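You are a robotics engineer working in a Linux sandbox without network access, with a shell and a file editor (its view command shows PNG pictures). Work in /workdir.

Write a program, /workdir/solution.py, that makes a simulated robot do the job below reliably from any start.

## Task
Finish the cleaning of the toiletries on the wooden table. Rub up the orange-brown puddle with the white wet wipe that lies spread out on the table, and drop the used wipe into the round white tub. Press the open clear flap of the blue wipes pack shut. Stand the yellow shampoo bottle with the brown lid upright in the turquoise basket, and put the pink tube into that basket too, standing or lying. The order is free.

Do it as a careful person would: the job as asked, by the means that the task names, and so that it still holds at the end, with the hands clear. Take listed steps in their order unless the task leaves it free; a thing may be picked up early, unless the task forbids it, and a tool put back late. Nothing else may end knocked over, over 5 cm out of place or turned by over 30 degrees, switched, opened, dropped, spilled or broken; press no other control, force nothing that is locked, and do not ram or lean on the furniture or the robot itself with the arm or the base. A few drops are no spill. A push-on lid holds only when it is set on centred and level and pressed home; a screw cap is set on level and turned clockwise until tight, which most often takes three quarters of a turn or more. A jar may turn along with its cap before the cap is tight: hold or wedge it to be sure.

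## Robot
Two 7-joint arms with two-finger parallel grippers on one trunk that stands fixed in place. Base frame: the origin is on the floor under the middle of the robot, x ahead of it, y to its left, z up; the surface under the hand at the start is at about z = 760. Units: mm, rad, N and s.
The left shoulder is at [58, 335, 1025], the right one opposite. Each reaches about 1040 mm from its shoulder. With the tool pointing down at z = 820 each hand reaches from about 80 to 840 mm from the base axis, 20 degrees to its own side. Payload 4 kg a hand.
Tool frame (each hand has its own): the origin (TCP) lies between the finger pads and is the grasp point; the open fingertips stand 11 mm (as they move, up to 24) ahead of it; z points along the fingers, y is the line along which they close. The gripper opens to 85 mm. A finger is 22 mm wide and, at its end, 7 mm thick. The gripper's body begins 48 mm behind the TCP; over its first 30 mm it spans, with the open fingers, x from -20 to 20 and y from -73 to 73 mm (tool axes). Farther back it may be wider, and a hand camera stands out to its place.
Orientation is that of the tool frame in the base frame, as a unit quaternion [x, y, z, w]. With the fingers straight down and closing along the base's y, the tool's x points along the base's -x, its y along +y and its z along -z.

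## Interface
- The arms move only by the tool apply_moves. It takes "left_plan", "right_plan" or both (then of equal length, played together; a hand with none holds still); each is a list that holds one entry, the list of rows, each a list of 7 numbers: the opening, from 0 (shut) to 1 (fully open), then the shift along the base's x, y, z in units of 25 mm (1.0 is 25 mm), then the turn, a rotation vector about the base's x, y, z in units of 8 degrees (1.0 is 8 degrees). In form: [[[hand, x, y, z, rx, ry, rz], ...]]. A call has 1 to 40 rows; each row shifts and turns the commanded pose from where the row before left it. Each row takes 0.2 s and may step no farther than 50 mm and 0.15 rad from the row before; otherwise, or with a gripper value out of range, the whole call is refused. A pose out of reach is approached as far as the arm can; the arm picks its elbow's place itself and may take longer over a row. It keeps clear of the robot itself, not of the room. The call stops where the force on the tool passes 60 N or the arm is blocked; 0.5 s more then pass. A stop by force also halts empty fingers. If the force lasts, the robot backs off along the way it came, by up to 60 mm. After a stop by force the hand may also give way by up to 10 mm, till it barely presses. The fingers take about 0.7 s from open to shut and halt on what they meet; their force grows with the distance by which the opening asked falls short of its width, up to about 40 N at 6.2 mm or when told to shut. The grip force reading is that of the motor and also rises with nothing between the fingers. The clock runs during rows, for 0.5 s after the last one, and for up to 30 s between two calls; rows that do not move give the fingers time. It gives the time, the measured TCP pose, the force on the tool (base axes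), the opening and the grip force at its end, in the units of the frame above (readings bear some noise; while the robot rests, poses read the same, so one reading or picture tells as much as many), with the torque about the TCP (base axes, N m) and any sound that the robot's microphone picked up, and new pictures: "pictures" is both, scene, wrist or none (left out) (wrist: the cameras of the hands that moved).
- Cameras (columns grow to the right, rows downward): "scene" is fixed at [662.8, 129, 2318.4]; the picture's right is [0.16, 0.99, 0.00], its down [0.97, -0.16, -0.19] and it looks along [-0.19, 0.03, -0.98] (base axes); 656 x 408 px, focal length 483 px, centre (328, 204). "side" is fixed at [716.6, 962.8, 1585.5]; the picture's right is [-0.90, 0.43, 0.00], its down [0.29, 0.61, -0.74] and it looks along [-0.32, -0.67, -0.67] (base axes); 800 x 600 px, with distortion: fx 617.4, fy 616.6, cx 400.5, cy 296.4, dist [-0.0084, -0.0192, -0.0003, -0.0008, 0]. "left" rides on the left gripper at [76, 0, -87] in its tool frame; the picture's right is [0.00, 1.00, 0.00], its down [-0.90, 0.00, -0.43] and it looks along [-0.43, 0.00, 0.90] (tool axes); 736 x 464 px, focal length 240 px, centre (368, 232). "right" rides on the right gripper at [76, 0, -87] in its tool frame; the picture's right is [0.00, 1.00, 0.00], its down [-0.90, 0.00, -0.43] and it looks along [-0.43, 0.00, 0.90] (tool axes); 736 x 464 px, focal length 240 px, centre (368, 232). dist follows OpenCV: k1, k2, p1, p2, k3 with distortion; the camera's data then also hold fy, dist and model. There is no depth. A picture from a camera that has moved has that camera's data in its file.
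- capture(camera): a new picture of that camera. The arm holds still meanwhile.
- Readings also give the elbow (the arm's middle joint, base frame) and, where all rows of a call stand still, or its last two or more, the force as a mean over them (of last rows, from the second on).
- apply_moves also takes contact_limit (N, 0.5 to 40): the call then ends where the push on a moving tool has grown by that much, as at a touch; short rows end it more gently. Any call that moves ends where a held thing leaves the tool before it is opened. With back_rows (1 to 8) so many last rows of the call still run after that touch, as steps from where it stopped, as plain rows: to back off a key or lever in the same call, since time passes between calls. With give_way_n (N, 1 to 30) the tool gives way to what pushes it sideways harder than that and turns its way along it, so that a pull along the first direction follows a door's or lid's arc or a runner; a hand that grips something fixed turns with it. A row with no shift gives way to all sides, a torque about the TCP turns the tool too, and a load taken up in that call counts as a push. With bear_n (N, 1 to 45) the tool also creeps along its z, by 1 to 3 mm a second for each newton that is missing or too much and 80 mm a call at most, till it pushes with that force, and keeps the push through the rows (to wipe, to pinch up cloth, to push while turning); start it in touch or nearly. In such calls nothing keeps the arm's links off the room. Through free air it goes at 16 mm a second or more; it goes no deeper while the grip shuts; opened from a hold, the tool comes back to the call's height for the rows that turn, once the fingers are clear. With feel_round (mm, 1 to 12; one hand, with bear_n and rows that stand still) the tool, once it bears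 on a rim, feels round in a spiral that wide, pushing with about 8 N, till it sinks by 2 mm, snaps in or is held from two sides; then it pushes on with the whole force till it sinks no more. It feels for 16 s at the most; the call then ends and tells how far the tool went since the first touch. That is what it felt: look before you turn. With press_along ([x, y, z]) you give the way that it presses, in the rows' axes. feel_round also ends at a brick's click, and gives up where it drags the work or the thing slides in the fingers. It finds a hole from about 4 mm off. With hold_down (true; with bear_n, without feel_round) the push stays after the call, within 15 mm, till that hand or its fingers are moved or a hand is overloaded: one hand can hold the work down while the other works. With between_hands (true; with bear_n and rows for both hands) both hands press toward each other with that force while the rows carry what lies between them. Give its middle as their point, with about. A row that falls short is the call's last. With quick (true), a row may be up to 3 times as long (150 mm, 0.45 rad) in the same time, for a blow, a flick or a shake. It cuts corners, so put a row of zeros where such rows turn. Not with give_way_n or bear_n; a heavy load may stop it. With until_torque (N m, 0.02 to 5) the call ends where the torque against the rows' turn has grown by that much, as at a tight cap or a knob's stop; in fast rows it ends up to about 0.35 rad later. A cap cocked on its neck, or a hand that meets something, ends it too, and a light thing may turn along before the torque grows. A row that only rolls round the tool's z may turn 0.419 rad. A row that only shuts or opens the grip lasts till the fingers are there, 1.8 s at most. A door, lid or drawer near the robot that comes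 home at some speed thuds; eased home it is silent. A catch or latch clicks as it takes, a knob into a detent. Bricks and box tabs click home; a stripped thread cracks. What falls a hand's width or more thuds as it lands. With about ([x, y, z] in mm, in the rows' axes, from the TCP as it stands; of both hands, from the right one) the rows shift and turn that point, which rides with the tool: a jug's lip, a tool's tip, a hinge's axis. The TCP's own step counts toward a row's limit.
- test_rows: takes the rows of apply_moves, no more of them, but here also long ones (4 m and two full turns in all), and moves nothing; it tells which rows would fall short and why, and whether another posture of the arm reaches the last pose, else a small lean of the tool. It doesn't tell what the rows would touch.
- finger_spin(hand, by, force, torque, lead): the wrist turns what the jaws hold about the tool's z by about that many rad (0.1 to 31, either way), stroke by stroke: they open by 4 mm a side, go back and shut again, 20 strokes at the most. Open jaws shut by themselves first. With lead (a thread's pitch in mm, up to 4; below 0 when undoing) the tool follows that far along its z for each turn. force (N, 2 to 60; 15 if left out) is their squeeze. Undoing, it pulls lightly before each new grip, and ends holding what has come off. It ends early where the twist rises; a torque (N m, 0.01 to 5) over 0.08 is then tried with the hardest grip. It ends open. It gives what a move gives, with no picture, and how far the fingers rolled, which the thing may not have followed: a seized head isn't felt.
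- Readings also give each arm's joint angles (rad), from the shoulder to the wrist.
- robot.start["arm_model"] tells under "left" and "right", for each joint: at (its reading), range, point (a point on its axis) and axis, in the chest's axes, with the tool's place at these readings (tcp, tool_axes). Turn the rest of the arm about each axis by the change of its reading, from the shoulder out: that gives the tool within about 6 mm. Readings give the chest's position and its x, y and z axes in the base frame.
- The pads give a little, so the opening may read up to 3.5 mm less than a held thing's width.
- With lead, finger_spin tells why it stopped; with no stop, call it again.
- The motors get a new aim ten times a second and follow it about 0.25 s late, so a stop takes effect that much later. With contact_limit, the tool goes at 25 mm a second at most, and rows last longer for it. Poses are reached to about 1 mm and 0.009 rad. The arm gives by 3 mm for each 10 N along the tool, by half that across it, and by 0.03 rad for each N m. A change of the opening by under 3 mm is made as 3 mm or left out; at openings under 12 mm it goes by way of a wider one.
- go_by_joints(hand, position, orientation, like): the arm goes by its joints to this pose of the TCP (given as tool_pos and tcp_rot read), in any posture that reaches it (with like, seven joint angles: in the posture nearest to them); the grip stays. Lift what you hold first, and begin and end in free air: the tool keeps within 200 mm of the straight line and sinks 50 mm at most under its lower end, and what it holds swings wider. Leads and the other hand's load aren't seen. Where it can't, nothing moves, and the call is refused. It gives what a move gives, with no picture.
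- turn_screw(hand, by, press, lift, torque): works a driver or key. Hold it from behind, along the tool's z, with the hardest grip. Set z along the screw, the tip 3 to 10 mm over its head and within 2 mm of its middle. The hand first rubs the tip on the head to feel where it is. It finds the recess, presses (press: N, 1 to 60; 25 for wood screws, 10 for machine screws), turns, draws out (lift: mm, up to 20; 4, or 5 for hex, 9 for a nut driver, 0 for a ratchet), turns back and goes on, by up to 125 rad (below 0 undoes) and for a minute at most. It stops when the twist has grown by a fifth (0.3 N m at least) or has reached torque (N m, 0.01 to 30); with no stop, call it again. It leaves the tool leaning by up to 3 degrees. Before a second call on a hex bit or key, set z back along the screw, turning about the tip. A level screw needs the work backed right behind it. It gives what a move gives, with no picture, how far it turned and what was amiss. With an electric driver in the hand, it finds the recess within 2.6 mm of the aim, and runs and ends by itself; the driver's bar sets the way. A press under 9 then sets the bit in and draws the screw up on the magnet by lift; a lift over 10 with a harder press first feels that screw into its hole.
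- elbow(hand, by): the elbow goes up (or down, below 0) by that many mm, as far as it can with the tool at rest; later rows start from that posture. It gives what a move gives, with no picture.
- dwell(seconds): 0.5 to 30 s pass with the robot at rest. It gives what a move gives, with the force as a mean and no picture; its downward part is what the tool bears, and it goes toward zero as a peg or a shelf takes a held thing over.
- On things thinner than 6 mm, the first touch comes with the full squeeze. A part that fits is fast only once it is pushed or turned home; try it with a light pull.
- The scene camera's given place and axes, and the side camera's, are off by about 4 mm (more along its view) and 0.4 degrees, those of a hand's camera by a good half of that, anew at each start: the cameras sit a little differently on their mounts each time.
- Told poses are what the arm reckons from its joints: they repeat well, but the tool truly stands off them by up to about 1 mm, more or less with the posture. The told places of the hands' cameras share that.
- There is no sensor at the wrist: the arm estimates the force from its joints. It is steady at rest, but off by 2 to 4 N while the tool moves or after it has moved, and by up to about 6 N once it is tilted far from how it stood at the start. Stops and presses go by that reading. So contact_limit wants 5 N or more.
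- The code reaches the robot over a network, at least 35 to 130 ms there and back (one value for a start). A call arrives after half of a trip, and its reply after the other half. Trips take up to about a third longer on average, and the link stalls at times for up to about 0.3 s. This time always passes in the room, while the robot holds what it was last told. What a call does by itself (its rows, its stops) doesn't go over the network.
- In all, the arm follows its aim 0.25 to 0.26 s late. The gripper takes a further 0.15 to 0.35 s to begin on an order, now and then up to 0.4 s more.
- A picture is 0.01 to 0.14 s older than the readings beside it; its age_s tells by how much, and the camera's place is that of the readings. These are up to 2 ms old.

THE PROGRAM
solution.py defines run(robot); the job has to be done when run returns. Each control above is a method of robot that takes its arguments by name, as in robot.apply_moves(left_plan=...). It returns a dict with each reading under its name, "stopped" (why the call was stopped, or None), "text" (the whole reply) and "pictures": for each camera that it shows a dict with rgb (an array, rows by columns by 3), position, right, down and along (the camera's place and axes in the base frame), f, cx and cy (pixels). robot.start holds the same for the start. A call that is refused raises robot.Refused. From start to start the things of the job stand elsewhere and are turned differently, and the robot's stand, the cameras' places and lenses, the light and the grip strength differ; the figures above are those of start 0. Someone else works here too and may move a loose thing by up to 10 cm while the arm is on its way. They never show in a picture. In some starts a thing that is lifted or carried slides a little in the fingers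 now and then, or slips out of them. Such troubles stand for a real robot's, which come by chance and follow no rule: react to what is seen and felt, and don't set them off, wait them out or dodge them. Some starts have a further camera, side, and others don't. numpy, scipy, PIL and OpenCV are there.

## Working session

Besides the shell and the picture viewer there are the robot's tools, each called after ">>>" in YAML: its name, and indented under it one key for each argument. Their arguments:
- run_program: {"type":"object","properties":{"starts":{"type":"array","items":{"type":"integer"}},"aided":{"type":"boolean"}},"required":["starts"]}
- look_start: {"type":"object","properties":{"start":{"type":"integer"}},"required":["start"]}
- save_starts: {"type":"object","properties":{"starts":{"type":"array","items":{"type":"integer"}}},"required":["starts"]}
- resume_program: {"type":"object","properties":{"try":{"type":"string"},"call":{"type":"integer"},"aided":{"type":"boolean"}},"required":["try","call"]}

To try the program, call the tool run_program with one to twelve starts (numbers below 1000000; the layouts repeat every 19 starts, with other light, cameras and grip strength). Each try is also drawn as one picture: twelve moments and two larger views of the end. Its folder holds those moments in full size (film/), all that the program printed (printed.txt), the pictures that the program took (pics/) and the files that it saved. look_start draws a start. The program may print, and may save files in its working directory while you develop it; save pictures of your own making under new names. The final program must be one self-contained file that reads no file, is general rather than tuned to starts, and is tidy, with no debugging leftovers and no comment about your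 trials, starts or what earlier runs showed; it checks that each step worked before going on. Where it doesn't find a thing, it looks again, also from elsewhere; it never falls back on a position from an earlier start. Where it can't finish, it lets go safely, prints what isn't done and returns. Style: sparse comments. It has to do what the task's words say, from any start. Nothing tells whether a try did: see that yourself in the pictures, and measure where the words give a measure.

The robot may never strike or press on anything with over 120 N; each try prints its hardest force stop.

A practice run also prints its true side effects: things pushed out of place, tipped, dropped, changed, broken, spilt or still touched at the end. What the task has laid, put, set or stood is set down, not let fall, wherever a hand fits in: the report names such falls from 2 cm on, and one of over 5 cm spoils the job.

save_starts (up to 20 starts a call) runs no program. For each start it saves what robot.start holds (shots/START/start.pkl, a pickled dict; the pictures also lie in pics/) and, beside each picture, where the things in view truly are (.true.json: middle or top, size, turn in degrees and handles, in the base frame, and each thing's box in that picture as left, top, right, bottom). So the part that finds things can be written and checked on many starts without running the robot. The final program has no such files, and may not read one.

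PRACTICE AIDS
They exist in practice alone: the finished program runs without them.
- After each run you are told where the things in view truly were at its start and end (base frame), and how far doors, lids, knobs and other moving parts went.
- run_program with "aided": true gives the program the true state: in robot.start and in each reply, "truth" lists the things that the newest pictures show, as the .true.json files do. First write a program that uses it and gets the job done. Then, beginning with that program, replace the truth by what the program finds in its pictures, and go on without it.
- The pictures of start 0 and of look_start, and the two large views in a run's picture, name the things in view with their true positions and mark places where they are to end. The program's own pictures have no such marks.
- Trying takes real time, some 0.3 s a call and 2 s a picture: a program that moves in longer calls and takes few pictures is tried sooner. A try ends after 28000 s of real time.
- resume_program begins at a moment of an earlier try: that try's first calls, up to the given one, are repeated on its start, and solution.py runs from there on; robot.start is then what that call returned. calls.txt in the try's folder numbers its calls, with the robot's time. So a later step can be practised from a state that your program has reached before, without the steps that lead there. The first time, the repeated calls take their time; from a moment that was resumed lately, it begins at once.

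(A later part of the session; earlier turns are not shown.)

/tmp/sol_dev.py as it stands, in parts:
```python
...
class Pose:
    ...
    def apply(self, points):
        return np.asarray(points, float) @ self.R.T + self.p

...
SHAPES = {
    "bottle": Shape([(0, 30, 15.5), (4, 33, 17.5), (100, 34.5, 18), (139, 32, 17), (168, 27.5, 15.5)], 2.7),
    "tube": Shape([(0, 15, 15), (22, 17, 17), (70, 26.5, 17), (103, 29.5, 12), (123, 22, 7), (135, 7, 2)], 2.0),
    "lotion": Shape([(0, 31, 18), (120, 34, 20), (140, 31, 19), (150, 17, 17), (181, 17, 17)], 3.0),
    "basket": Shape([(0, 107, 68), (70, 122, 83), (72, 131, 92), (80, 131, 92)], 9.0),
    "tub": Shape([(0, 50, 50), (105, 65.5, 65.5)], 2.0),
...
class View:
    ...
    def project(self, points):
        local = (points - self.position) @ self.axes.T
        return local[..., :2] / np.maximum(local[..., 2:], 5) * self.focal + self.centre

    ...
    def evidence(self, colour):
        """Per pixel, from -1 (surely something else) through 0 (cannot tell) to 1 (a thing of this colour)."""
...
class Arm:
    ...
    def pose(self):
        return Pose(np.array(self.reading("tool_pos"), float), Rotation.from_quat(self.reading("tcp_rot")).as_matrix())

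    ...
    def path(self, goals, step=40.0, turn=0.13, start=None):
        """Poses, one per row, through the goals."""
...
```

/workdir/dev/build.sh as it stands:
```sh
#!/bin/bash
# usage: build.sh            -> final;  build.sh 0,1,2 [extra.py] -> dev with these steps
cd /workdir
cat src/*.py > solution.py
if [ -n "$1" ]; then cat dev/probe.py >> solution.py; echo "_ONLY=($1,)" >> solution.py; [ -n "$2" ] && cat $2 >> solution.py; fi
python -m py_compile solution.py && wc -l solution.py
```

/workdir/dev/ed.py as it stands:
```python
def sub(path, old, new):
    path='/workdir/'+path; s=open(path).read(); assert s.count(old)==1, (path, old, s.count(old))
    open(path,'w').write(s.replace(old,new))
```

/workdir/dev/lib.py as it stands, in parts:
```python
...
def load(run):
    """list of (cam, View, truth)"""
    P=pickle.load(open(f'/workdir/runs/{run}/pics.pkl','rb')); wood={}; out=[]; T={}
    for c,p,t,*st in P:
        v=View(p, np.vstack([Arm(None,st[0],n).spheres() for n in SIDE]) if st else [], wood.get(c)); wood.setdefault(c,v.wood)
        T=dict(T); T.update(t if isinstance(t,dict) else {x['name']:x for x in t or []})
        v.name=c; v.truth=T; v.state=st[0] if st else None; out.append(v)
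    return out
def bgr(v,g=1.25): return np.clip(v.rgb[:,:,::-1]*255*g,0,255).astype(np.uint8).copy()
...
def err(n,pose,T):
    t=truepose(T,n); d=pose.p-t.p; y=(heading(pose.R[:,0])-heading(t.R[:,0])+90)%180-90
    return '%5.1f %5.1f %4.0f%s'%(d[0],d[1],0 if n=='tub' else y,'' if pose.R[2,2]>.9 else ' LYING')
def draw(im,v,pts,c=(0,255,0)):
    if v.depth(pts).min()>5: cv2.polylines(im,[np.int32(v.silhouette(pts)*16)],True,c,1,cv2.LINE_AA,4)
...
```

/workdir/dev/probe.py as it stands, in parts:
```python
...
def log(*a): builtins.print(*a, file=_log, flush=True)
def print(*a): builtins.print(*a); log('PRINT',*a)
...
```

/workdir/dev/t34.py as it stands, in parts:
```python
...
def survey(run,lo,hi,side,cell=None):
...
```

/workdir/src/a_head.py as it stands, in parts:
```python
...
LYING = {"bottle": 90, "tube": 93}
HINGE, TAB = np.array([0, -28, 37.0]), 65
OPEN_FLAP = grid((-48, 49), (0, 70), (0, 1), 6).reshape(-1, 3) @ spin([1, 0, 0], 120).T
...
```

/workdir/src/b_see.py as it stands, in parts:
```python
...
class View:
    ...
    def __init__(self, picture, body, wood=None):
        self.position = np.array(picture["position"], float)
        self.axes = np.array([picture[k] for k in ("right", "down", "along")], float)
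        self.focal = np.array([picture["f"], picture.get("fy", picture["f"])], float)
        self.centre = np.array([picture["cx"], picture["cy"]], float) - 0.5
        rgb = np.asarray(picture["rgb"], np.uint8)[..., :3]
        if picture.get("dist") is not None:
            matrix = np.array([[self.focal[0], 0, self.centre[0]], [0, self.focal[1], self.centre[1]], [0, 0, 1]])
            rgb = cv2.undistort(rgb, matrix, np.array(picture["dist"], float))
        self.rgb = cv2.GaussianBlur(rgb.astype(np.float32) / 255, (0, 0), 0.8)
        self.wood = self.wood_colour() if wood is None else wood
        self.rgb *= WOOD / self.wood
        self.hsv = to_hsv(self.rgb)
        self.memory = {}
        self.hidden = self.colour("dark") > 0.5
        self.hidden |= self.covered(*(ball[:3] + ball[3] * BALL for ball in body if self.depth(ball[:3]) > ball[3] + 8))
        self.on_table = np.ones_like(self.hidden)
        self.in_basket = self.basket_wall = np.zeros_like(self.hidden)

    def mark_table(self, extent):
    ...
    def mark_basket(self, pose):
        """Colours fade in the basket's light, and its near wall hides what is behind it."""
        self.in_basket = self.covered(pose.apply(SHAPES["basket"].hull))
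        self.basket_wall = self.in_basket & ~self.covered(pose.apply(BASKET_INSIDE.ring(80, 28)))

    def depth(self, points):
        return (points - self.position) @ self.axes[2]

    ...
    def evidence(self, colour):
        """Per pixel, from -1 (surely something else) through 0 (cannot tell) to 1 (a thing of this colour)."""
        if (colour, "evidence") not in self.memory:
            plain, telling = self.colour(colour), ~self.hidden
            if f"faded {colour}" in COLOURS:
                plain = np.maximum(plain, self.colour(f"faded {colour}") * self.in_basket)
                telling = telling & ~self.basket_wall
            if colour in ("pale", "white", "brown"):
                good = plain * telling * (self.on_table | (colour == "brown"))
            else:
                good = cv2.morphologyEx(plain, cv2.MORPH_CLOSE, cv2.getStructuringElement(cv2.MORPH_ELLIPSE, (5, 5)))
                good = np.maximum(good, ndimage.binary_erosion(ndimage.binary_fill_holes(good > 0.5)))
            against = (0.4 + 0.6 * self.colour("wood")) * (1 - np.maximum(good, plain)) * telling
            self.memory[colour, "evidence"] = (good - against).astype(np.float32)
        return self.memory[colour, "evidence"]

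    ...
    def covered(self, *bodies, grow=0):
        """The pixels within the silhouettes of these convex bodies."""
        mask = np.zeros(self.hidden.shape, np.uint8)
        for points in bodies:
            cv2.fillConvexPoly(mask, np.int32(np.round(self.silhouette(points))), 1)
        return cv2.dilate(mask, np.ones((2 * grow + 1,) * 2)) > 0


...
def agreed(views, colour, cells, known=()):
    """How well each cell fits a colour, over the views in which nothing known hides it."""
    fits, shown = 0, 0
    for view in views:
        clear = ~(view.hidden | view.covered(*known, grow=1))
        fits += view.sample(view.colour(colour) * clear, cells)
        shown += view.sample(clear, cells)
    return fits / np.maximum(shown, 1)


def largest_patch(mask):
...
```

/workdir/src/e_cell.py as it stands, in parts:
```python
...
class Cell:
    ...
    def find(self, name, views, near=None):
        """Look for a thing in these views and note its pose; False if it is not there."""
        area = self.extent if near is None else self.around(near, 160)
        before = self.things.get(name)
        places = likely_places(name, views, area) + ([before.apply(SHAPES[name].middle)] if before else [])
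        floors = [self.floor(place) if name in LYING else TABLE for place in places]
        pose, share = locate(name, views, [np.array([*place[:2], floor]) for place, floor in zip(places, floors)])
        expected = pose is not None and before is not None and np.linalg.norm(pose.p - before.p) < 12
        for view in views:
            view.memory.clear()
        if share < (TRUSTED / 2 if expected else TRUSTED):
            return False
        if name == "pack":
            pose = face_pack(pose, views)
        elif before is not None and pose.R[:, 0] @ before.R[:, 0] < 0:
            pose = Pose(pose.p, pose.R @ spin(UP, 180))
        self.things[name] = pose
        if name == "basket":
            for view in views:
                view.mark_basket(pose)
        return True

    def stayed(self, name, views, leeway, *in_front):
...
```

>>> run_program:
  starts: [99,94,100,101,102,103,104,105,106,107]
  aided: true

```text
start 99: the program ran to its end; ended at 517 s after 280 calls; force stops 0; side effects: none; picture: runs/021_start99/film.png
truly, at the start (base frame, mm): wet wipe middle [371.0, -75.0, 761.0], its own corners [[451.0, -9.0, 760.0], [273.0, -39.0, 760.0], [280.0, -76.0, 761.0], [457.0, -46.0, 761.0]], 66% lying open; waste tub middle [285.0, 510.0, 813.0], turned 106.0 degrees; wipes pack flap middle [434.0, -346.0, 823.0], turned to 120.0 degrees (shut 0.0, open 176.0); shampoo bottle middle [586.0, -8.0, 833.0], turned 3.0 degrees; basket top [649.0, 352.0, 764.0], turned 44.0 degrees; face wash tube middle [854.0, 172.0, 833.0], turned -82.0 degrees; plastic basket middle [649.0, 352.0, 800.0], turned 44.0 degrees; shampoo bottle lid middle [586.0, -8.0, 915.0], turned to -0.0 degrees (shut 0.0, open 150.0); wipes pack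 middle [427.0, -304.0, 778.0], turned -170.0 degrees
truly, at the end (base frame, mm): wet wipe middle [283.0, 505.0, 780.0], its own corners [[275.0, 550.0, 771.0], [272.0, 538.0, 766.0], [268.0, 513.0, 764.0], [325.0, 534.0, 773.0]], 21% lying open; waste tub middle [285.0, 510.0, 813.0], turned 106.0 degrees; wipes pack flap middle [427.0, -303.0, 797.0], turned to -0.0 degrees (shut 0.0, open 176.0); shampoo bottle middle [627.0, 328.0, 836.0], turned -26.0 degrees; basket top [649.0, 352.0, 764.0], turned 44.0 degrees; face wash tube middle [697.0, 391.0, 836.0], turned 23.0 degrees; plastic basket middle [649.0, 352.0, 800.0], turned 44.0 degrees; shampoo bottle lid middle [627.0, 328.0, 918.0], turned to -0.0 degrees (shut 0.0, open 150.0); wipes pack middle [427.0, -304.0, 778.0], turned -170.0 degrees; tube cap middle [697.0, 391.0, 774.0], turned 23.0 degrees; body wash bottle lid middle [838.0, -298.0, 889.0], turned to -0.0 degrees (shut 0.0, open 150.0); bottle cap middle [840.0, -197.0, 932.0], turned -90.0 degrees; sponge middle [550.0, 620.0, 776.0]; sun lotion tube middle [833.0, -404.0, 833.0], turned -98.0 degrees
truly, parts that move: wipes pack flap turns from 0 (shut) to 176 (open) degrees: 120 at the start, -0 to 120 on the way, -0 at the end; shampoo bottle lid turns from 0 (shut) to 150 (open) degrees: -0 at the start, -0 to -0 on the way, -0 at the end; body wash bottle lid turns from 0 (shut) to 150 (open) degrees: -0 at the start, -0 to -0 on the way, -0 at the end; soap pump slides from 0 (shut) to 13 (open) mm: -0 at the start, -0 to -0 on the way, -0 at the end
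Looking again: the tube was not found.
Looking again: the tube was not found.
Looking again: the tube was not found.
Looking again: the tube was not found.
Looking again: the tube was not found.
Not done: putting the tube into the basket.

start 94: the program ran to its end; ended at 371 s after 172 calls; force stops 0; side effects: none; picture: runs/021_start94/film.png
truly, at the start (base frame, mm): wet wipe middle [371.0, -25.0, 761.0], its own corners [[451.0, 41.0, 760.0], [273.0, 11.0, 760.0], [280.0, -26.0, 761.0], [457.0, 4.0, 761.0]], 66% lying open; waste tub middle [343.0, 559.0, 813.0], turned -14.0 degrees; wipes pack flap middle [434.0, -296.0, 823.0], turned to 120.0 degrees (shut 0.0, open 176.0); shampoo bottle middle [519.0, -58.0, 833.0], turned -135.0 degrees; basket top [474.0, 332.0, 764.0], turned 4.0 degrees; face wash tube middle [854.0, 222.0, 833.0], turned -82.0 degrees; plastic basket middle [474.0, 332.0, 800.0], turned 4.0 degrees; shampoo bottle lid middle [519.0, -58.0, 915.0], turned to -0.0 degrees (shut 0.0, open 150.0); wipes pack middle [427.0, -254.0, 778.0], turned -170.0 degrees
truly, at the end (base frame, mm): wet wipe middle [338.0, 553.0, 781.0], its own corners [[348.0, 609.0, 779.0], [330.0, 572.0, 764.0], [321.0, 546.0, 779.0], [374.0, 584.0, 764.0]], 22% lying open; waste tub middle [343.0, 559.0, 813.0], turned -14.0 degrees; wipes pack flap middle [427.0, -253.0, 797.0], turned to -0.0 degrees (shut 0.0, open 176.0); shampoo bottle middle [445.0, 332.0, 836.0], turned -121.0 degrees; basket top [474.0, 332.0, 764.0], turned 4.0 degrees; face wash tube middle [529.0, 341.0, 836.0], turned -70.0 degrees; plastic basket middle [474.0, 332.0, 800.0], turned 4.0 degrees; shampoo bottle lid middle [445.0, 332.0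, 918.0], turned to -0.0 degrees (shut 0.0, open 150.0); tube cap middle [529.0, 341.0, 774.0], turned -70.0 degrees; wipes pack middle [427.0, -254.0, 778.0], turned -170.0 degrees; body wash bottle lid middle [838.0, -248.0, 889.0], turned to -0.0 degrees (shut 0.0, open 150.0); bottle cap middle [840.0, -147.0, 932.0], turned -90.0 degrees; sun lotion tube middle [833.0, -354.0, 833.0], turned -98.0 degrees; bottle cap middle [852.0, 138.0, 924.0], turned -87.0 degrees
truly, parts that move: wipes pack flap turns from 0 (shut) to 176 (open) degrees: 120 at the start, -0 to 120 on the way, -0 at the end; shampoo bottle lid turns from 0 (shut) to 150 (open) degrees: -0 at the start, -0 to -0 on the way, -0 at the end; body wash bottle lid turns from 0 (shut) to 150 (open) degrees: -0 at the start, -0 to -0 on the way, -0 at the end

start 100: the program ran to its end; ended at 329 s after 167 calls; force stops 0; side effects: none; picture: runs/021_start100/film.png
truly, at the start (base frame, mm): wet wipe middle [371.0, 25.0, 761.0], its own corners [[451.0, 91.0, 760.0], [273.0, 61.0, 760.0], [280.0, 24.0, 761.0], [457.0, 54.0, 761.0]], 66% lying open; waste tub middle [309.0, 441.0, 813.0], turned 90.0 degrees; wipes pack flap middle [434.0, -246.0, 823.0], turned to 120.0 degrees (shut 0.0, open 176.0); shampoo bottle middle [517.0, -62.0, 833.0], turned 77.0 degrees; basket top [630.0, 456.0, 764.0], turned -21.0 degrees; face wash tube middle [854.0, 272.0, 833.0], turned -82.0 degrees; plastic basket middle [630.0, 456.0, 800.0], turned -21.0 degrees; shampoo bottle lid middle [517.0, -62.0, 915.0], turned to -0.0 degrees (shut 0.0, open 150.0); wipes pack middle [427.0, -204.0, 778.0], turned -170.0 degrees; bottle cap middle [840.0, -97.0, 932.0],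 turned -90.0 degrees
truly, at the end (base frame, mm): wet wipe middle [315.0, 436.0, 776.0], its own corners [[306.0, 462.0, 766.0], [306.0, 459.0, 764.0], [281.0, 440.0, 764.0], [331.0, 464.0, 766.0]], 19% lying open; waste tub middle [309.0, 441.0, 813.0], turned 90.0 degrees; wipes pack flap middle [427.0, -203.0, 797.0], turned to -0.0 degrees (shut 0.0, open 176.0); shampoo bottle middle [602.0, 467.0, 836.0], turned 123.0 degrees; basket top [630.0, 456.0, 764.0], turned -21.0 degrees; face wash tube middle [680.0, 439.0, 836.0], turned -37.0 degrees; plastic basket middle [630.0, 456.0, 800.0], turned -21.0 degrees; shampoo bottle lid middle [602.0, 467.0, 918.0], turned to -0.0 degrees (shut 0.0, open 150.0); wipes pack middle [427.0, -204.0, 778.0], turned -170.0 degrees; tube cap middle [680.0, 439.0, 774.0], turned -37.0 degrees; bottle cap middle [852.0, 188.0, 924.0], turned -87.0 degrees; body wash bottle lid middle [838.0, -198.0, 889.0], turned to -0.0 degrees (shut 0.0, open 150.0); sun lotion tube middle [833.0, -304.0, 833.0], turned -98.0 degrees
truly, parts that move: wipes pack flap turns from 0 (shut) to 176 (open) degrees: 120 at the start, -0 to 120 on the way, -0 at the end; shampoo bottle lid turns from 0 (shut) to 150 (open) degrees: -0 at the start, -0 to -0 on the way, -0 at the end; body wash bottle lid turns from 0 (shut) to 150 (open) degrees: -0 at the start, -0 to -0 on the way, -0 at the end

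start 101: the program ran to its end; ended at 355 s after 169 calls; force stops 0; side effects: none; picture: runs/021_start101/film.png
truly, at the start (base frame, mm): wet wipe middle [371.0, 25.0, 761.0], its own corners [[451.0, 91.0, 760.0], [273.0, 61.0, 760.0], [280.0, 24.0, 761.0], [457.0, 54.0, 761.0]], 66% lying open; waste tub middle [515.0, 510.0, 813.0], turned -148.0 degrees; wipes pack flap middle [434.0, -246.0, 823.0], turned to 120.0 degrees (shut 0.0, open 176.0); shampoo bottle middle [638.0, -92.0, 833.0], turned -124.0 degrees; basket top [617.0, 230.0, 764.0], turned 113.0 degrees; face wash tube middle [854.0, 272.0, 833.0], turned -82.0 degrees; plastic basket middle [617.0, 230.0, 800.0], turned 113.0 degrees; shampoo bottle lid middle [638.0, -92.0, 915.0], turned to -0.0 degrees (shut 0.0, open 150.0); wipes pack middle [427.0, -204.0, 778.0], turned -170.0 degrees; bottle cap middle [840.0, -97.0, 932.0], turned -90.0 degrees
truly, at the end (base frame, mm): wet wipe middle [510.0, 507.0, 780.0], its own corners [[520.0, 555.0, 780.0], [522.0, 538.0, 765.0], [484.0, 513.0, 766.0], [535.0, 537.0, 766.0]], 19% lying open; waste tub middle [515.0, 510.0, 813.0], turned -148.0 degrees; wipes pack flap middle [427.0, -203.0, 797.0], turned to -0.0 degrees (shut 0.0, open 176.0); shampoo bottle middle [600.0, 282.0, 836.0], turned -163.0 degrees; basket top [617.0, 230.0, 764.0], turned 113.0 degrees; face wash tube middle [639.0, 186.0, 836.0], turned -67.0 degrees; plastic basket middle [617.0, 230.0, 800.0], turned 113.0 degrees; shampoo bottle lid middle [600.0, 282.0, 918.0], turned to -0.0 degrees (shut 0.0, open 150.0); wipes pack middle [427.0, -204.0, 778.0], turned -170.0 degrees; tube cap middle [639.0, 186.0, 774.0], turned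 -67.0 degrees; bottle cap middle [852.0, 188.0, 924.0], turned -87.0 degrees; body wash bottle lid middle [838.0, -198.0, 889.0], turned to -0.0 degrees (shut 0.0, open 150.0); sun lotion tube middle [833.0, -304.0, 833.0], turned -98.0 degrees
truly, parts that move: wipes pack flap turns from 0 (shut) to 176 (open) degrees: 120 at the start, -0 to 120 on the way, -0 at the end; shampoo bottle lid turns from 0 (shut) to 150 (open) degrees: -0 at the start, -0 to -0 on the way, -0 at the end; body wash bottle lid turns from 0 (shut) to 150 (open) degrees: -0 at the start, -0 to -0 on the way, -0 at the end

start 102: the program ran to its end; ended at 337 s after 171 calls; force stops 0; side effects: none; picture: runs/021_start102/film.png
truly, at the start (base frame, mm): wet wipe middle [371.0, 25.0, 761.0], its own corners [[451.0, 91.0, 760.0], [273.0, 61.0, 760.0], [280.0, 24.0, 761.0], [457.0, 54.0, 761.0]], 66% lying open; waste tub middle [393.0, 632.0, 813.0], turned -154.0 degrees; wipes pack flap middle [434.0, -246.0, 823.0], turned to 120.0 degrees (shut 0.0, open 176.0); shampoo bottle middle [600.0, -36.0, 833.0], turned -171.0 degrees; basket top [671.0, 376.0, 764.0], turned 122.0 degrees; face wash tube middle [854.0, 272.0, 833.0], turned -82.0 degrees; plastic basket middle [671.0, 376.0, 800.0], turned 122.0 degrees; shampoo bottle lid middle [600.0, -36.0, 915.0], turned to -0.0 degrees (shut 0.0, open 150.0); wipes pack middle [427.0, -204.0, 778.0], turned -170.0 degrees; bottle cap middle [840.0, -97.0, 932.0], turned -90.0 degrees; bottle cap middle [854.0, -9.0, 920.0], turned -88.0 degrees; body wash bottle lid middle [838.0, -198.0, 889.0], turned to -0.0 degrees (shut 0.0, open 150.0)
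truly, at the end (base frame, mm): wet wipe middle [403.0, 627.0, 773.0], its own corners [[384.0, 648.0, 764.0], [369.0, 638.0, 764.0], [372.0, 619.0, 764.0], [402.0, 652.0, 785.0]], 19% lying open; waste tub middle [393.0, 632.0, 813.0], turned -154.0 degrees; wipes pack flap middle [427.0, -203.0, 797.0], turned to -0.0 degrees (shut 0.0, open 176.0); shampoo bottle middle [645.0, 423.0, 836.0], turned -148.0 degrees; basket top [671.0, 376.0, 764.0], turned 122.0 degrees; face wash tube middle [700.0, 340.0, 836.0], turned -65.0 degrees; plastic basket middle [671.0, 376.0, 800.0], turned 122.0 degrees; shampoo bottle lid middle [645.0, 423.0, 918.0], turned to -0.0 degrees (shut 0.0, open 150.0); wipes pack middle [427.0, -204.0, 778.0], turned -170.0 degrees; tube cap middle [700.0, 340.0, 774.0], turned -65.0 degrees; bottle cap middle [852.0, 188.0, 924.0], turned -87.0 degrees; body wash bottle lid middle [838.0, -198.0, 889.0], turned to -0.0 degrees (shut 0.0, open 150.0); sun lotion tube middle [833.0, -304.0, 833.0], turned -98.0 degrees
truly, parts that move: wipes pack flap turns from 0 (shut) to 176 (open) degrees: 120 at the start, -0 to 120 on the way, -0 at the end; shampoo bottle lid turns from 0 (shut) to 150 (open) degrees: -0 at the start, -0 to -0 on the way, -0 at the end; body wash bottle lid turns from 0 (shut) to 150 (open) degrees: -0 at the start, -0 to -0 on the way, -0 at the end; soap pump slides from 0 (shut) to 13 (open) mm: -0 at the start, -0 to -0 on the way, -0 at the end

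start 103: the program ran to its end; ended at 366 s after 171 calls; force stops 0; side effects: none; picture: runs/021_start103/film.png
truly, at the start (base frame, mm): wet wipe middle [421.0, -25.0, 761.0], its own corners [[501.0, 41.0, 760.0], [323.0, 11.0, 760.0], [330.0, -26.0, 761.0], [507.0, 4.0, 761.0]], 66% lying open; waste tub middle [407.0, 417.0, 813.0], turned -134.0 degrees; wipes pack flap middle [484.0, -296.0, 823.0], turned to 120.0 degrees (shut 0.0, open 176.0); shampoo bottle middle [762.0, -231.0, 833.0], turned -106.0 degrees; basket top [712.0, 213.0, 764.0], turned -93.0 degrees; face wash tube middle [904.0, 222.0, 833.0], turned -82.0 degrees; plastic basket middle [712.0, 213.0, 800.0], turned -93.0 degrees; wipes pack middle [477.0, -254.0, 778.0], turned -170.0 degrees; shampoo bottle lid middle [762.0, -231.0, 915.0], turned to -0.0 degrees (shut 0.0, open 150.0)
truly, at the end (base frame, mm): wet wipe middle [412.0, 411.0, 771.0], its own corners [[408.0, 445.0, 764.0], [384.0, 441.0, 764.0], [382.0, 419.0, 764.0], [440.0, 451.0, 779.0]], 22% lying open; waste tub middle [407.0, 417.0, 813.0], turned -134.0 degrees; wipes pack flap middle [477.0, -253.0, 797.0], turned to -0.0 degrees (shut 0.0, open 176.0); shampoo bottle middle [716.0, 271.0, 836.0], turned -164.0 degrees; basket top [712.0, 213.0, 764.0], turned -93.0 degrees; face wash tube middle [711.0, 167.0, 836.0], turned -66.0 degrees; plastic basket middle [712.0, 213.0, 800.0], turned -93.0 degrees; shampoo bottle lid middle [716.0, 271.0, 918.0], turned to -0.0 degrees (shut 0.0, open 150.0); wipes pack middle [477.0, -254.0, 778.0], turned -170.0 degrees; tube cap middle [711.0, 167.0, 774.0], turned -66.0 degrees
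truly, parts that move: wipes pack flap turns from 0 (shut) to 176 (open) degrees: 120 at the start, -0 to 120 on the way, -0 at the end; shampoo bottle lid turns from 0 (shut) to 150 (open) degrees: -0 at the start, -0 to -0 on the way, -0 at the end; body wash bottle lid turns from 0 (shut) to 150 (open) degrees: -0 at the start, -0 to -0 on the way, -0 at the end

start 104: the program ran to its end; ended at 354 s after 171 calls; force stops 0; side effects: none; picture: runs/021_start104/film.png
truly, at the start (base frame, mm): wet wipe middle [371.0, -25.0, 761.0], its own corners [[451.0, 41.0, 760.0], [273.0, 11.0, 760.0], [280.0, -26.0, 761.0], [457.0, 4.0, 761.0]], 66% lying open; waste tub middle [440.0, 490.0, 813.0], turned -106.0 degrees; wipes pack flap middle [434.0, -296.0, 823.0], turned to 120.0 degrees (shut 0.0, open 176.0); shampoo bottle middle [679.0, -118.0, 833.0], turned 40.0 degrees; basket top [574.0, 156.0, 764.0], turned 91.0 degrees; face wash tube middle [854.0, 222.0, 833.0], turned -82.0 degrees; plastic basket middle [574.0, 156.0, 800.0], turned 91.0 degrees; shampoo bottle lid middle [679.0, -118.0, 915.0], turned to -0.0 degrees (shut 0.0, open 150.0); wipes pack middle [427.0, -254.0, 778.0], turned -170.0 degrees; bottle cap middle [840.0, -147.0, 932.0], turned -90.0 degrees
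truly, at the end (base frame, mm): wet wipe middle [445.0, 487.0, 773.0], its own corners [[422.0, 506.0, 764.0], [423.0, 485.0, 765.0], [434.0, 490.0, 764.0], [426.0, 520.0, 770.0]], 20% lying open; waste tub middle [440.0, 490.0, 813.0], turned -106.0 degrees; wipes pack flap middle [427.0, -253.0, 797.0], turned to -0.0 degrees (shut 0.0, open 176.0); shampoo bottle middle [570.0, 210.0, 836.0], turned 4.0 degrees; basket top [574.0, 156.0, 764.0], turned 91.0 degrees; face wash tube middle [571.0, 109.0, 836.0], turned -82.0 degrees; plastic basket middle [574.0, 156.0, 800.0], turned 91.0 degrees; shampoo bottle lid middle [570.0, 210.0, 918.0], turned to -0.0 degrees (shut 0.0, open 150.0); wipes pack middle [427.0, -254.0, 778.0], turned -170.0 degrees; tube cap middle [571.0, 109.0, 774.0], turned -82.0 degrees; body wash bottle lid middle [838.0, -248.0, 889.0], turned to -0.0 degrees (shut 0.0, open 150.0); bottle cap middle [840.0, -147.0, 932.0], turned -90.0 degrees; sun lotion tube middle [833.0, -354.0, 833.0], turned -98.0 degrees; bottle cap middle [852.0, 138.0, 924.0], turned -87.0 degrees
truly, parts that move: wipes pack flap turns from 0 (shut) to 176 (open) degrees: 120 at the start, -0 to 120 on the way, -0 at the end; shampoo bottle lid turns from 0 (shut) to 150 (open) degrees: -0 at the start, -0 to -0 on the way, -0 at the end; body wash bottle lid turns from 0 (shut) to 150 (open) degrees: -0 at the start, -0 to -0 on the way, -0 at the end

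start 105: the program ran to its end; ended at 440 s after 236 calls; force stops 0; side effects: none; picture: runs/021_start105/film.png
truly, at the start (base frame, mm): wet wipe middle [421.0, 25.0, 761.0], its own corners [[501.0, 91.0, 760.0], [323.0, 61.0, 760.0], [330.0, 24.0, 761.0], [507.0, 54.0, 761.0]], 66% lying open; waste tub middle [342.0, 377.0, 813.0], turned -72.0 degrees; wipes pack flap middle [484.0, -246.0, 823.0], turned to 120.0 degrees (shut 0.0, open 176.0); shampoo bottle middle [618.0, 58.0, 833.0], turned -41.0 degrees; basket top [680.0, 438.0, 764.0], turned -158.0 degrees; face wash tube middle [904.0, 272.0, 833.0], turned -82.0 degrees; plastic basket middle [680.0, 438.0, 800.0], turned -158.0 degrees; shampoo bottle lid middle [618.0, 58.0, 915.0], turned to -0.0 degrees (shut 0.0, open 150.0); wipes pack middle [477.0, -204.0, 778.0], turned -170.0 degrees
truly, at the end (base frame, mm): wet wipe middle [349.0, 376.0, 774.0], its own corners [[355.0, 425.0, 780.0], [327.0, 405.0, 764.0], [329.0, 388.0, 764.0], [388.0, 405.0, 798.0]], 22% lying open; waste tub middle [342.0, 377.0, 813.0], turned -72.0 degrees; wipes pack flap middle [477.0, -203.0, 797.0], turned to -0.0 degrees (shut 0.0, open 176.0); shampoo bottle middle [653.0, 426.0, 836.0], turned -35.0 degrees; basket top [680.0, 438.0, 764.0], turned -158.0 degrees; face wash tube middle [731.0, 457.0, 836.0], turned 8.0 degrees; plastic basket middle [680.0, 438.0, 800.0], turned -158.0 degrees; shampoo bottle lid middle [653.0, 426.0, 918.0], turned to -0.0 degrees (shut 0.0, open 150.0); wipes pack middle [477.0, -204.0, 778.0], turned -170.0 degrees; tube cap middle [731.0, 457.0, 774.0], turned 8.0 degrees
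truly, parts that move: wipes pack flap turns from 0 (shut) to 176 (open) degrees: 120 at the start, -0 to 120 on the way, -0 at the end; shampoo bottle lid turns from 0 (shut) to 150 (open) degrees: -0 at the start, -0 to -0 on the way, -0 at the end; soap pump slides from 0 (shut) to 13 (open) mm: -0 at the start, -0 to -0 on the way, -0 at the end; body wash bottle lid turns from 0 (shut) to 150 (open) degrees: -0 at the start, -0 to -0 on the way, -0 at the end
Looking again: the tube was not found.
Looking again: the tube was not found.
Looking again: the tube was not found.

start 106: the program ran to its end; ended at 338 s after 171 calls; force stops 0; side effects: none; picture: runs/021_start106/film.png
truly, at the start (base frame, mm): wet wipe middle [421.0, -75.0, 761.0], its own corners [[501.0, -9.0, 760.0], [323.0, -39.0, 760.0], [330.0, -76.0, 761.0], [507.0, -46.0, 761.0]], 66% lying open; waste tub middle [538.0, 446.0, 813.0], turned 55.0 degrees; wipes pack flap middle [484.0, -346.0, 823.0], turned to 120.0 degrees (shut 0.0, open 176.0); shampoo bottle middle [603.0, -150.0, 833.0], turned -4.0 degrees; basket top [686.0, 202.0, 764.0], turned -18.0 degrees; face wash tube middle [904.0, 172.0, 833.0], turned -82.0 degrees; plastic basket middle [686.0, 202.0, 800.0], turned -18.0 degrees; shampoo bottle lid middle [603.0, -150.0, 915.0], turned to -0.0 degrees (shut 0.0, open 150.0); wipes pack middle [477.0, -304.0, 778.0], turned -170.0 degrees
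truly, at the end (base frame, mm): wet wipe middle [539.0, 444.0, 773.0], its own corners [[555.0, 486.0, 787.0], [526.0, 472.0, 765.0], [515.0, 466.0, 764.0], [580.0, 471.0, 771.0]], 24% lying open; waste tub middle [538.0, 446.0, 813.0], turned 55.0 degrees; wipes pack flap middle [477.0, -303.0, 797.0], turned to -0.0 degrees (shut 0.0, open 176.0); shampoo bottle middle [653.0, 210.0, 836.0], turned 42.0 degrees; basket top [686.0, 202.0, 764.0], turned -18.0 degrees; face wash tube middle [733.0, 190.0, 836.0], turned -53.0 degrees; plastic basket middle [686.0, 202.0, 800.0], turned -18.0 degrees; shampoo bottle lid middle [653.0, 210.0, 918.0], turned to -0.0 degrees (shut 0.0, open 150.0); wipes pack middle [477.0, -304.0, 778.0], turned -170.0 degrees; tube cap middle [733.0, 190.0, 774.0], turned -53.0 degrees; sponge middle [600.0, 620.0, 776.0]
truly, parts that move: wipes pack flap turns from 0 (shut) to 176 (open) degrees: 120 at the start, -0 to 120 on the way, -0 at the end; shampoo bottle lid turns from 0 (shut) to 150 (open) degrees: -0 at the start, -0 to -0 on the way, -0 at the end; body wash bottle lid turns from 0 (shut) to 150 (open) degrees: -0 at the start, -0 to -0 on the way, -0 at the end

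start 107: the program ran to its end; ended at 329 s after 164 calls; force stops 0; side effects: none; picture: runs/021_start107/film.png
truly, at the start (base frame, mm): wet wipe middle [421.0, -25.0, 761.0], its own corners [[501.0, 41.0, 760.0], [323.0, 11.0, 760.0], [330.0, -26.0, 761.0], [507.0, 4.0, 761.0]], 66% lying open; waste tub middle [355.0, 297.0, 813.0], turned -7.0 degrees; wipes pack flap middle [484.0, -296.0, 823.0], turned to 120.0 degrees (shut 0.0, open 176.0); shampoo bottle middle [714.0, -120.0, 833.0], turned -57.0 degrees; basket top [681.0, 178.0, 764.0], turned 111.0 degrees; face wash tube middle [904.0, 222.0, 833.0], turned -82.0 degrees; plastic basket middle [681.0, 178.0, 800.0], turned 111.0 degrees; shampoo bottle lid middle [714.0, -120.0, 915.0], turned to -0.0 degrees (shut 0.0, open 150.0); wipes pack middle [477.0, -254.0, 778.0], turned -170.0 degrees
truly, at the end (base frame, mm): wet wipe middle [356.0, 295.0, 774.0], its own corners [[317.0, 327.0, 764.0], [328.0, 292.0, 764.0], [342.0, 285.0, 764.0], [346.0, 340.0, 792.0]], 23% lying open; waste tub middle [355.0, 297.0, 813.0], turned -7.0 degrees; wipes pack flap middle [477.0, -253.0, 797.0], turned to -0.0 degrees (shut 0.0, open 176.0); shampoo bottle middle [671.0, 201.0, 836.0], turned -35.0 degrees; basket top [681.0, 178.0, 764.0], turned 111.0 degrees; face wash tube middle [701.0, 125.0, 836.0], turned -65.0 degrees; plastic basket middle [681.0, 178.0, 800.0], turned 111.0 degrees; shampoo bottle lid middle [671.0, 201.0, 918.0], turned to -0.0 degrees (shut 0.0, open 150.0); wipes pack middle [477.0, -254.0, 778.0], turned -170.0 degrees; tube cap middle [701.0, 125.0, 774.0], turned -65.0 degrees
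truly, parts that move: wipes pack flap turns from 0 (shut) to 176 (open) degrees: 120 at the start, -0 to 120 on the way, -0 at the end; shampoo bottle lid turns from 0 (shut) to 150 (open) degrees: -0 at the start, -0 to -0 on the way, -0 at the end; body wash bottle lid turns from 0 (shut) to 150 (open) degrees: -0 at the start, -0 to -0 on the way, -0 at the end
```

```bash
cd /workdir && for s in 99 105; do echo == $s; grep -E "SEE tube|PRINT" runs/021_start$s/log.txt | cut -c1-130; done; for s in 94 100 101 102 103 104 106 107; do echo -n "$s: "; grep -E "SEE (tube|bottle)" runs/021_start$s/log.txt | tail -4 | grep -o "SEE [a-z]*\|q[-0-9.]*" | tr '\n' ' '; echo; done
```

```text
== 99
  SEE tube [857.0, 169.0, 833.0] yaw 97 tilt 0 q0.88 | true ([854.0, 172.0, 833.0], -82.0, 180) pic 7
  SEE tube [853.0, 167.0, 833.0] yaw 93 tilt 0 q0.83 | true ([854.0, 172.0, 833.0], -82.0, 180) pic 10
  SEE tube [699.0, 394.0, 837.0] yaw 33 tilt 0 q0.54 | true ([697.0, 391.0, 836.0], 23.0, 180) pic 26
  SEE tube [713.0, 408.0, 839.0] yaw 39 tilt 31 q0.26 | true ([697.0, 391.0, 836.0], 23.0, 180) pic 42
PRINT Looking again: the tube was not found.
  SEE tube [703.0, 397.0, 837.0] yaw 36 tilt 0 q0.22 | true ([697.0, 391.0, 836.0], 23.0, 180) pic 53
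PRINT Looking again: the tube was not found.
  SEE tube [704.0, 399.0, 837.0] yaw 36 tilt 0 q0.23 | true ([697.0, 391.0, 836.0], 23.0, 180) pic 64
PRINT Looking again: the tube was not found.
  SEE tube [704.0, 398.0, 837.0] yaw 36 tilt 0 q0.23 | true ([697.0, 391.0, 836.0], 23.0, 180) pic 75
PRINT Looking again: the tube was not found.
  SEE tube [704.0, 399.0, 837.0] yaw 36 tilt 0 q0.23 | true ([697.0, 391.0, 836.0], 23.0, 180) pic 86
PRINT Looking again: the tube was not found.
  SEE tube [704.0, 405.0, 836.0] yaw 29 tilt 21 q0.29 | true ([697.0, 391.0, 836.0], 23.0, 180) pic 97
  SEE tube [714.0, 410.0, 839.0] yaw 42 tilt 34 q0.24 | true ([697.0, 391.0, 836.0], 23.0, 180) pic 107
  SEE tube [715.0, 410.0, 839.0] yaw 42 tilt 33 q0.24 | true ([697.0, 391.0, 836.0], 23.0, 180) pic 123
PRINT Not done: putting the tube into the basket.
== 105
  SEE tube [907.0, 270.0, 833.0] yaw 96 tilt 0 q0.87 | true ([904.0, 272.0, 833.0], -82.0, 180) pic 7
  SEE tube [903.0, 268.0, 833.0] yaw 95 tilt 0 q0.85 | true ([904.0, 272.0, 833.0], -82.0, 180) pic 10
  SEE tube [732.0, 457.0, 837.0] yaw 15 tilt 0 q0.67 | true ([731.0, 457.0, 836.0], 8.0, 180) pic 26
  SEE tube [737.0, 463.0, 837.0] yaw 17 tilt 14 q0.19 | true ([731.0, 457.0, 836.0], 8.0, 180) pic 42
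PRINT Looking again: the tube was not found.
  SEE tube [735.0, 461.0, 837.0] yaw -163 tilt 0 q0.32 | true ([731.0, 457.0, 836.0], 8.0, 180) pic 53
  SEE tube [737.0, 464.0, 839.0] yaw 15 tilt 18 q0.17 | true ([731.0, 457.0, 836.0], 8.0, 180) pic 63
PRINT Looking again: the tube was not found.
  SEE tube [736.0, 462.0, 837.0] yaw 19 tilt 0 q0.34 | true ([731.0, 457.0, 836.0], 8.0, 180) pic 74
  SEE tube [736.0, 463.0, 837.0] yaw 17 tilt 15 q0.17 | true ([731.0, 457.0, 836.0], 8.0, 180) pic 90
PRINT Looking again: the tube was not found.
  SEE tube [735.0, 460.0, 837.0] yaw 17 tilt 0 q0.31 | true ([731.0, 457.0, 836.0], 8.0, 180) pic 101
94: SEE bottle q0.76 SEE tube q0.70 SEE bottle q0.76 SEE tube q0.70 
100: SEE bottle q0.86 SEE tube q0.82 SEE bottle q0.84 SEE tube q0.81 
101: SEE bottle q0.76 SEE tube q0.77 SEE bottle q0.73 SEE tube q0.76 
102: SEE bottle q0.83 SEE tube q0.85 SEE bottle q0.83 SEE tube q0.84 
103: SEE bottle q0.80 SEE tube q0.78 SEE bottle q0.78 SEE tube q0.79 
104: SEE bottle q0.72 SEE tube q0.71 SEE bottle q0.73 SEE tube q0.71 
106: SEE bottle q0.79 SEE tube q0.56 SEE bottle q0.80 SEE tube q0.55 
107: SEE bottle q0.87 SEE tube q0.80 SEE bottle q0.88 SEE tube q0.80 
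```

```bash
cd /workdir && python - <<'E'
import sys; sys.path.insert(0,'dev')
from ed import sub
sub('src/b_see.py','''        self.in_basket = self.basket_wall = np.zeros_like(self.hidden)
''','''        self.in_basket = self.basket_wall = self.taken = np.zeros_like(self.hidden)
''')
sub('src/b_see.py','''    def depth(self, points):
''','''    def mark_taken(self, body):
        """The pixels of a thing that has been found speak neither for nor against another one."""
        self.taken = self.taken | self.covered(body, grow=1)

    def depth(self, points):
''')
sub('src/b_see.py','''= (good - against).astype(np.float32)''','''= np.float32((good - against) * ~self.taken)''')
sub('src/e_cell.py','''        if name == "basket":
            for view in views:
                view.mark_basket(pose)
        return True
''','''        for view in views:
            if name == "basket":
                view.mark_basket(pose)
            else:
                view.mark_taken(pose.apply(SHAPES[name].hull))
        return True
''')
E
cd dev && cat > t35.py <<'E'
from t34 import *
import re
shares={}
_loc=sol_dev.locate
def loc(n,v,p):
    r=_loc(n,v,p); shares[n]=r; return r
sol_dev.locate=loc
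for run in sys.argv[1:]:
    ends=sorted({int(m) for m in re.findall(r'SEE pack .* pic (\d+)',open(f'/workdir/runs/{run}/log.txt').read())})
    P=[p[0] for p in pickle.load(open(f'/workdir/runs/{run}/pics.pkl','rb'))]; cell=None; k=0
    for e in ends:
        if P[e-1]!='right' or P[e-2]!='right': continue
        lo=max(i for i in range(e) if P[i]=='scene')
        cell,V=survey(run,lo,e,1,cell); T=cell.T; s=''
        for n in ('bottle','tube'): s+=' | %s %s tilt %2.0f q%.2f%s'%(n,err(n,shares[n][0],T),np.degrees(np.arccos(min(1,shares[n][0].R[2,2]))),shares[n][1],'' if n in cell.things else ' MISSING')
        print(run,lo,e,s,'lotion',cell.things['lotion'].p[:2].round() if 'lotion' in cell.things else None,'q%.2f'%shares['lotion'][1],flush=True); k+=1
        if k==4: break
E
python t35.py 021_start99 021_start105 021_start106 021_start94 021_start100
```

```text
021_start99 0 7  | bottle  -1.4  -4.4    2 tilt  0 q0.75 | tube   3.4  -2.6   -1 tilt  0 q0.88 lotion [851.  85.] q0.54
021_start99 19 26  | bottle  -0.8  -4.5    2 tilt  0 q0.79 | tube   2.4   2.6    9 tilt  0 q0.54 lotion [853.  84.] q0.54
021_start99 35 42  | bottle   3.1   0.6    2 tilt  0 q0.73 | tube  -0.9   3.1   -1 tilt  0 q0.42 lotion [852.  85.] q0.54
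021_start99 42 53  | bottle   2.8  -0.6   -0 tilt  0 q0.74 | tube  -2.4   4.0   -2 tilt  0 q0.43 lotion [853.  85.] q0.49
021_start105 0 7  | bottle   1.3  -3.6   -1 tilt  0 q0.82 | tube   2.5  -1.8   -2 tilt  0 q0.87 lotion [903. 187.] q0.60
021_start105 19 26  | bottle   1.2  -3.5   -0 tilt  0 q0.82 | tube   0.9   0.0    7 tilt  0 q0.67 lotion [904. 187.] q0.60
021_start105 35 42  | bottle   2.0  -0.7    2 tilt  0 q0.80 | tube   4.0   1.3   13 tilt  0 q0.47 lotion [904. 186.] q0.61
021_start105 42 53  | bottle   1.4  -0.8    4 tilt  0 q0.88 | tube   3.9   5.0    5 tilt  0 q0.49 lotion [904. 186.] q0.55
021_start106 0 7  | bottle  -0.9   1.6    3 tilt  0 q0.85 | tube  -2.1   1.2   -4 tilt  0 q0.86 lotion [897.  90.] q0.62
021_start106 16 23  | bottle  -0.7   1.6    2 tilt  0 q0.85 | tube  -2.9   1.4    2 tilt  0 q0.79 lotion [898.  90.] q0.62
021_start106 32 39  | bottle  -3.3   0.3   -0 tilt  0 q0.80 | tube  -2.7   1.3    1 tilt  0 q0.75 lotion [898.  90.] q0.63
021_start106 42 49  | bottle  -2.9   0.3   -0 tilt  0 q0.79 | tube  -3.1   1.3   -1 tilt  0 q0.76 lotion [898.  90.] q0.62
021_start94 0 7  | bottle  -1.1  -0.7    2 tilt  0 q0.72 | tube  -1.0   1.4    0 tilt  0 q0.86 lotion [849. 139.] q0.63
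021_start94 16 23  | bottle  -1.1  -0.8    2 tilt  0 q0.72 | tube  -1.5   2.8   -1 tilt  0 q0.71 lotion [849. 139.] q0.62
021_start94 32 39  | bottle  -1.1   1.0   -3 tilt  0 q0.77 | tube  -1.2   2.3   -1 tilt  0 q0.70 lotion [849. 138.] q0.60
021_start94 42 49  | bottle  -1.1   0.8   -4 tilt  0 q0.76 | tube  -1.1   2.5   -0 tilt  0 q0.70 lotion [850. 139.] q0.61
021_start100 0 7  | bottle  -0.2   0.6    2 tilt  0 q0.82 | tube   1.7   0.5    0 tilt  0 q0.88 lotion [851. 188.] q0.64
021_start100 16 23  | bottle   0.1   1.1    1 tilt  0 q0.82 | tube   0.8   3.1   -2 tilt  0 q0.83 lotion [852. 189.] q0.64
021_start100 32 39  | bottle  -0.0   2.7    1 tilt  0 q0.85 | tube   1.3   3.6   -1 tilt  0 q0.78 lotion [850. 189.] q0.62
021_start100 42 49  | bottle   0.1   2.7    1 tilt  0 q0.86 | tube   1.3   3.1   -3 tilt  0 q0.83 lotion [851. 189.] q0.64
```

```bash
cd /workdir/dev && cat > t36.py <<'E'
from t34 import *
rows=[]
for run,lo,hi in (('021_start99',35,42),('021_start105',35,42)):
    cell,V=survey(run,lo,hi,1); pose=cell.things['tube']; a=[];b=[]
    for v in V:
        c=v.project(pose.apply([0,0,70])); 
        if not(0<c[0]<v.rgb.shape[1] and 0<c[1]<v.rgb.shape[0]): continue
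        im=bgr(v); draw(im,v,pose.apply(SHAPES['tube'].hull))
        v.memory.clear(); v.taken=v.covered(cell.things['bottle'].apply(SHAPES['bottle'].hull),grow=1)
        e=np.uint8(127+127*v.evidence('pink')); e=cv2.cvtColor(e,8); draw(e,v,pose.apply(SHAPES['tube'].hull))
        a.append(cv2.resize(cv2.getRectSubPix(im,(120,120),tuple(c)),(200,200))); b.append(cv2.resize(cv2.getRectSubPix(e,(120,120),tuple(c)),(200,200)))
    z=[a[0]*0]*(6-len(a)); rows+=[np.hstack(a+z),np.hstack(b+z)]
cv2.imwrite('/tmp/m.png',np.vstack(rows))
E
python t36.py
```

```text
(no output)
```

View /tmp/m.png

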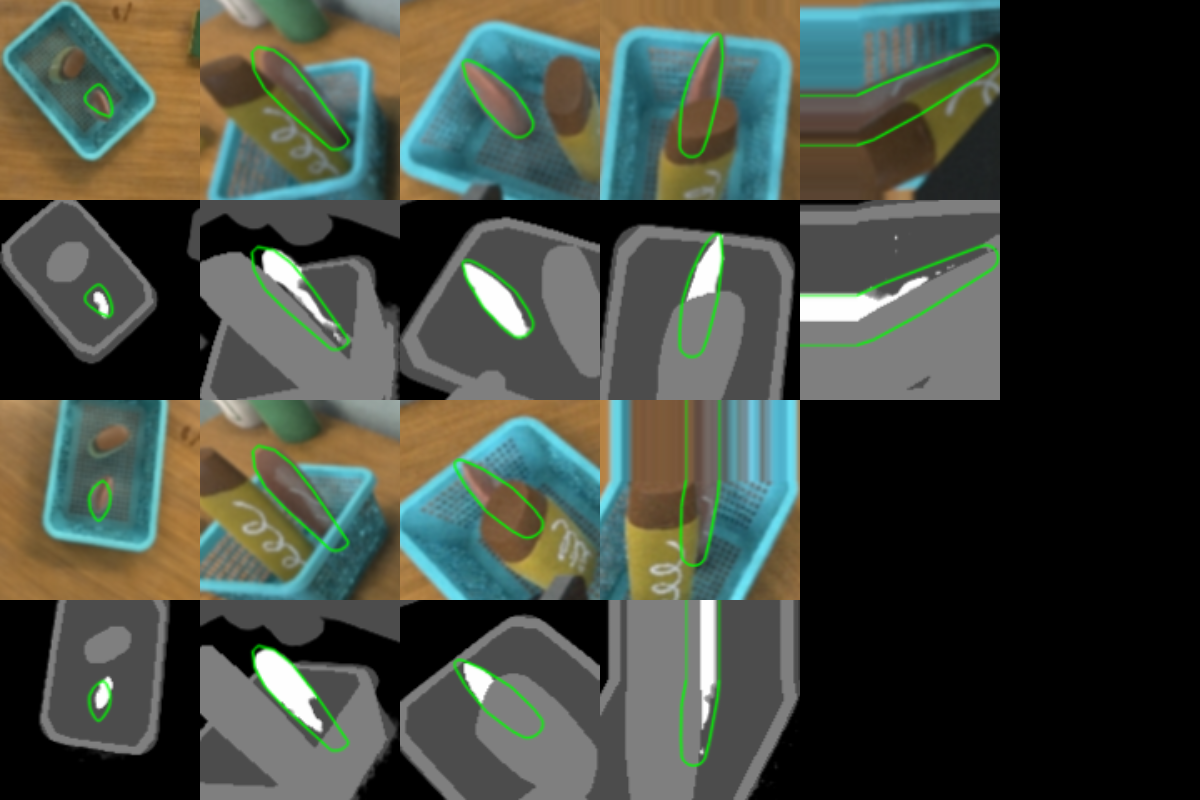

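```bash
cd /workdir && dev/build.sh && rm -rf backup/src_022 && cp -r src backup/src_022 && python - <<'E'
import ast,re,collections
s=open('solution.py').read(); t=ast.parse(s)
words=collections.Counter(re.findall(r'[A-Za-z_]\w*',s))
names=set()
for n in ast.walk(t):
    if isinstance(n,(ast.FunctionDef,ast.ClassDef)): names.add(n.name)
    if isinstance(n,ast.Name): names.add(n.id)
    if isinstance(n,ast.Attribute) and isinstance(n.ctx,ast.Store): names.add(n.attr)
    if isinstance(n,ast.alias): names.add(n.asname or n.name)
    if isinstance(n,ast.arg): names.add(n.arg)
print([n for n in names if words[n]<2])
print([(i+1,len(l)) for i,l in enumerate(s.split('\n')) if len(l)>120])
print(re.findall(r'truth|open\(|pickle|DEV|TODO',s))
print([l.strip() for l in s.split('\n') if '#' in l and '-----' not in l])
E
grep -c "" solution.py
```

```text
1315 solution.py
['tuple', 'str', '__matmul__', 'run', 'property', 'list', 'TAB', 'Exception']
[]
[]
["COLOURS = {  # boxes of hue, saturation and value, once a picture is balanced on the table's wood", 'hsv[..., 1] *= np.maximum(1, hsv[..., 2] / 0.55)  # glare adds white but leaves the chroma', 'approach: Pose  # the tool in the frame of the thing, before the jaws shut', 'held: Pose  # the same once the jaws have squared the thing up', 'HOME = (480, 330, 1090), 28, 50  # place, turn inward, tilt']
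1315
```

```bash
cd /workdir && python - <<'E'
import sys; sys.path.insert(0,'dev')
from ed import sub
sub('src/a_head.py','HINGE, TAB = np.array([0, -28, 37.0]), 65','HINGE = np.array([0, -28, 37.0])')
import re
for f in 'abcdef':
    import glob
    p=glob.glob(f'src/{f}_*.py')[0]; s=open(p).read().strip('\n')
    open(p,'w').write(('' if f=='a' else '\n\n')+s+'\n')
E
dev/build.sh && rm -rf backup/src_022 && cp -r src backup/src_022 && grep -n -B3 -A1 "# ------" solution.py | head -40 && md5sum solution.py
```

```text
1314 solution.py
18-WRIST_LENGTH, FOREARM, UPPER_ARM = 309.5, 314.4, 420.8
19-
20-
21:# ---------------------------------------------------------------- geometry
22-
--
189-    return [start.shifted(k * (end.p - start.p)) for k in np.linspace(0, 1, count)]
190-
191-
192:# ---------------------------------------------------------------- seeing
193-
--
494-    return pose if np.nansum(depth[0] - depth[1]) < 0 else Pose(pose.p, pose.R @ spin(UP, 180))
495-
496-
497:# ---------------------------------------------------------------- the arms
498-
--
647-            self.move(pose)
648-
649-
650:# ---------------------------------------------------------------- planning
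651-
--
804-    return best[1]
805-
806-
807:# ---------------------------------------------------------------- what is where
808-
--
985-                raise Trouble(f"the {name} was not found")
986-
987-
988:# ---------------------------------------------------------------- tube and bottle
989-
--
1108-        make_handy(cell, name)
1109-
1110-
1111:# ---------------------------------------------------------------- the flap
b9857d255855f065137a59227496ac5a  solution.py
```

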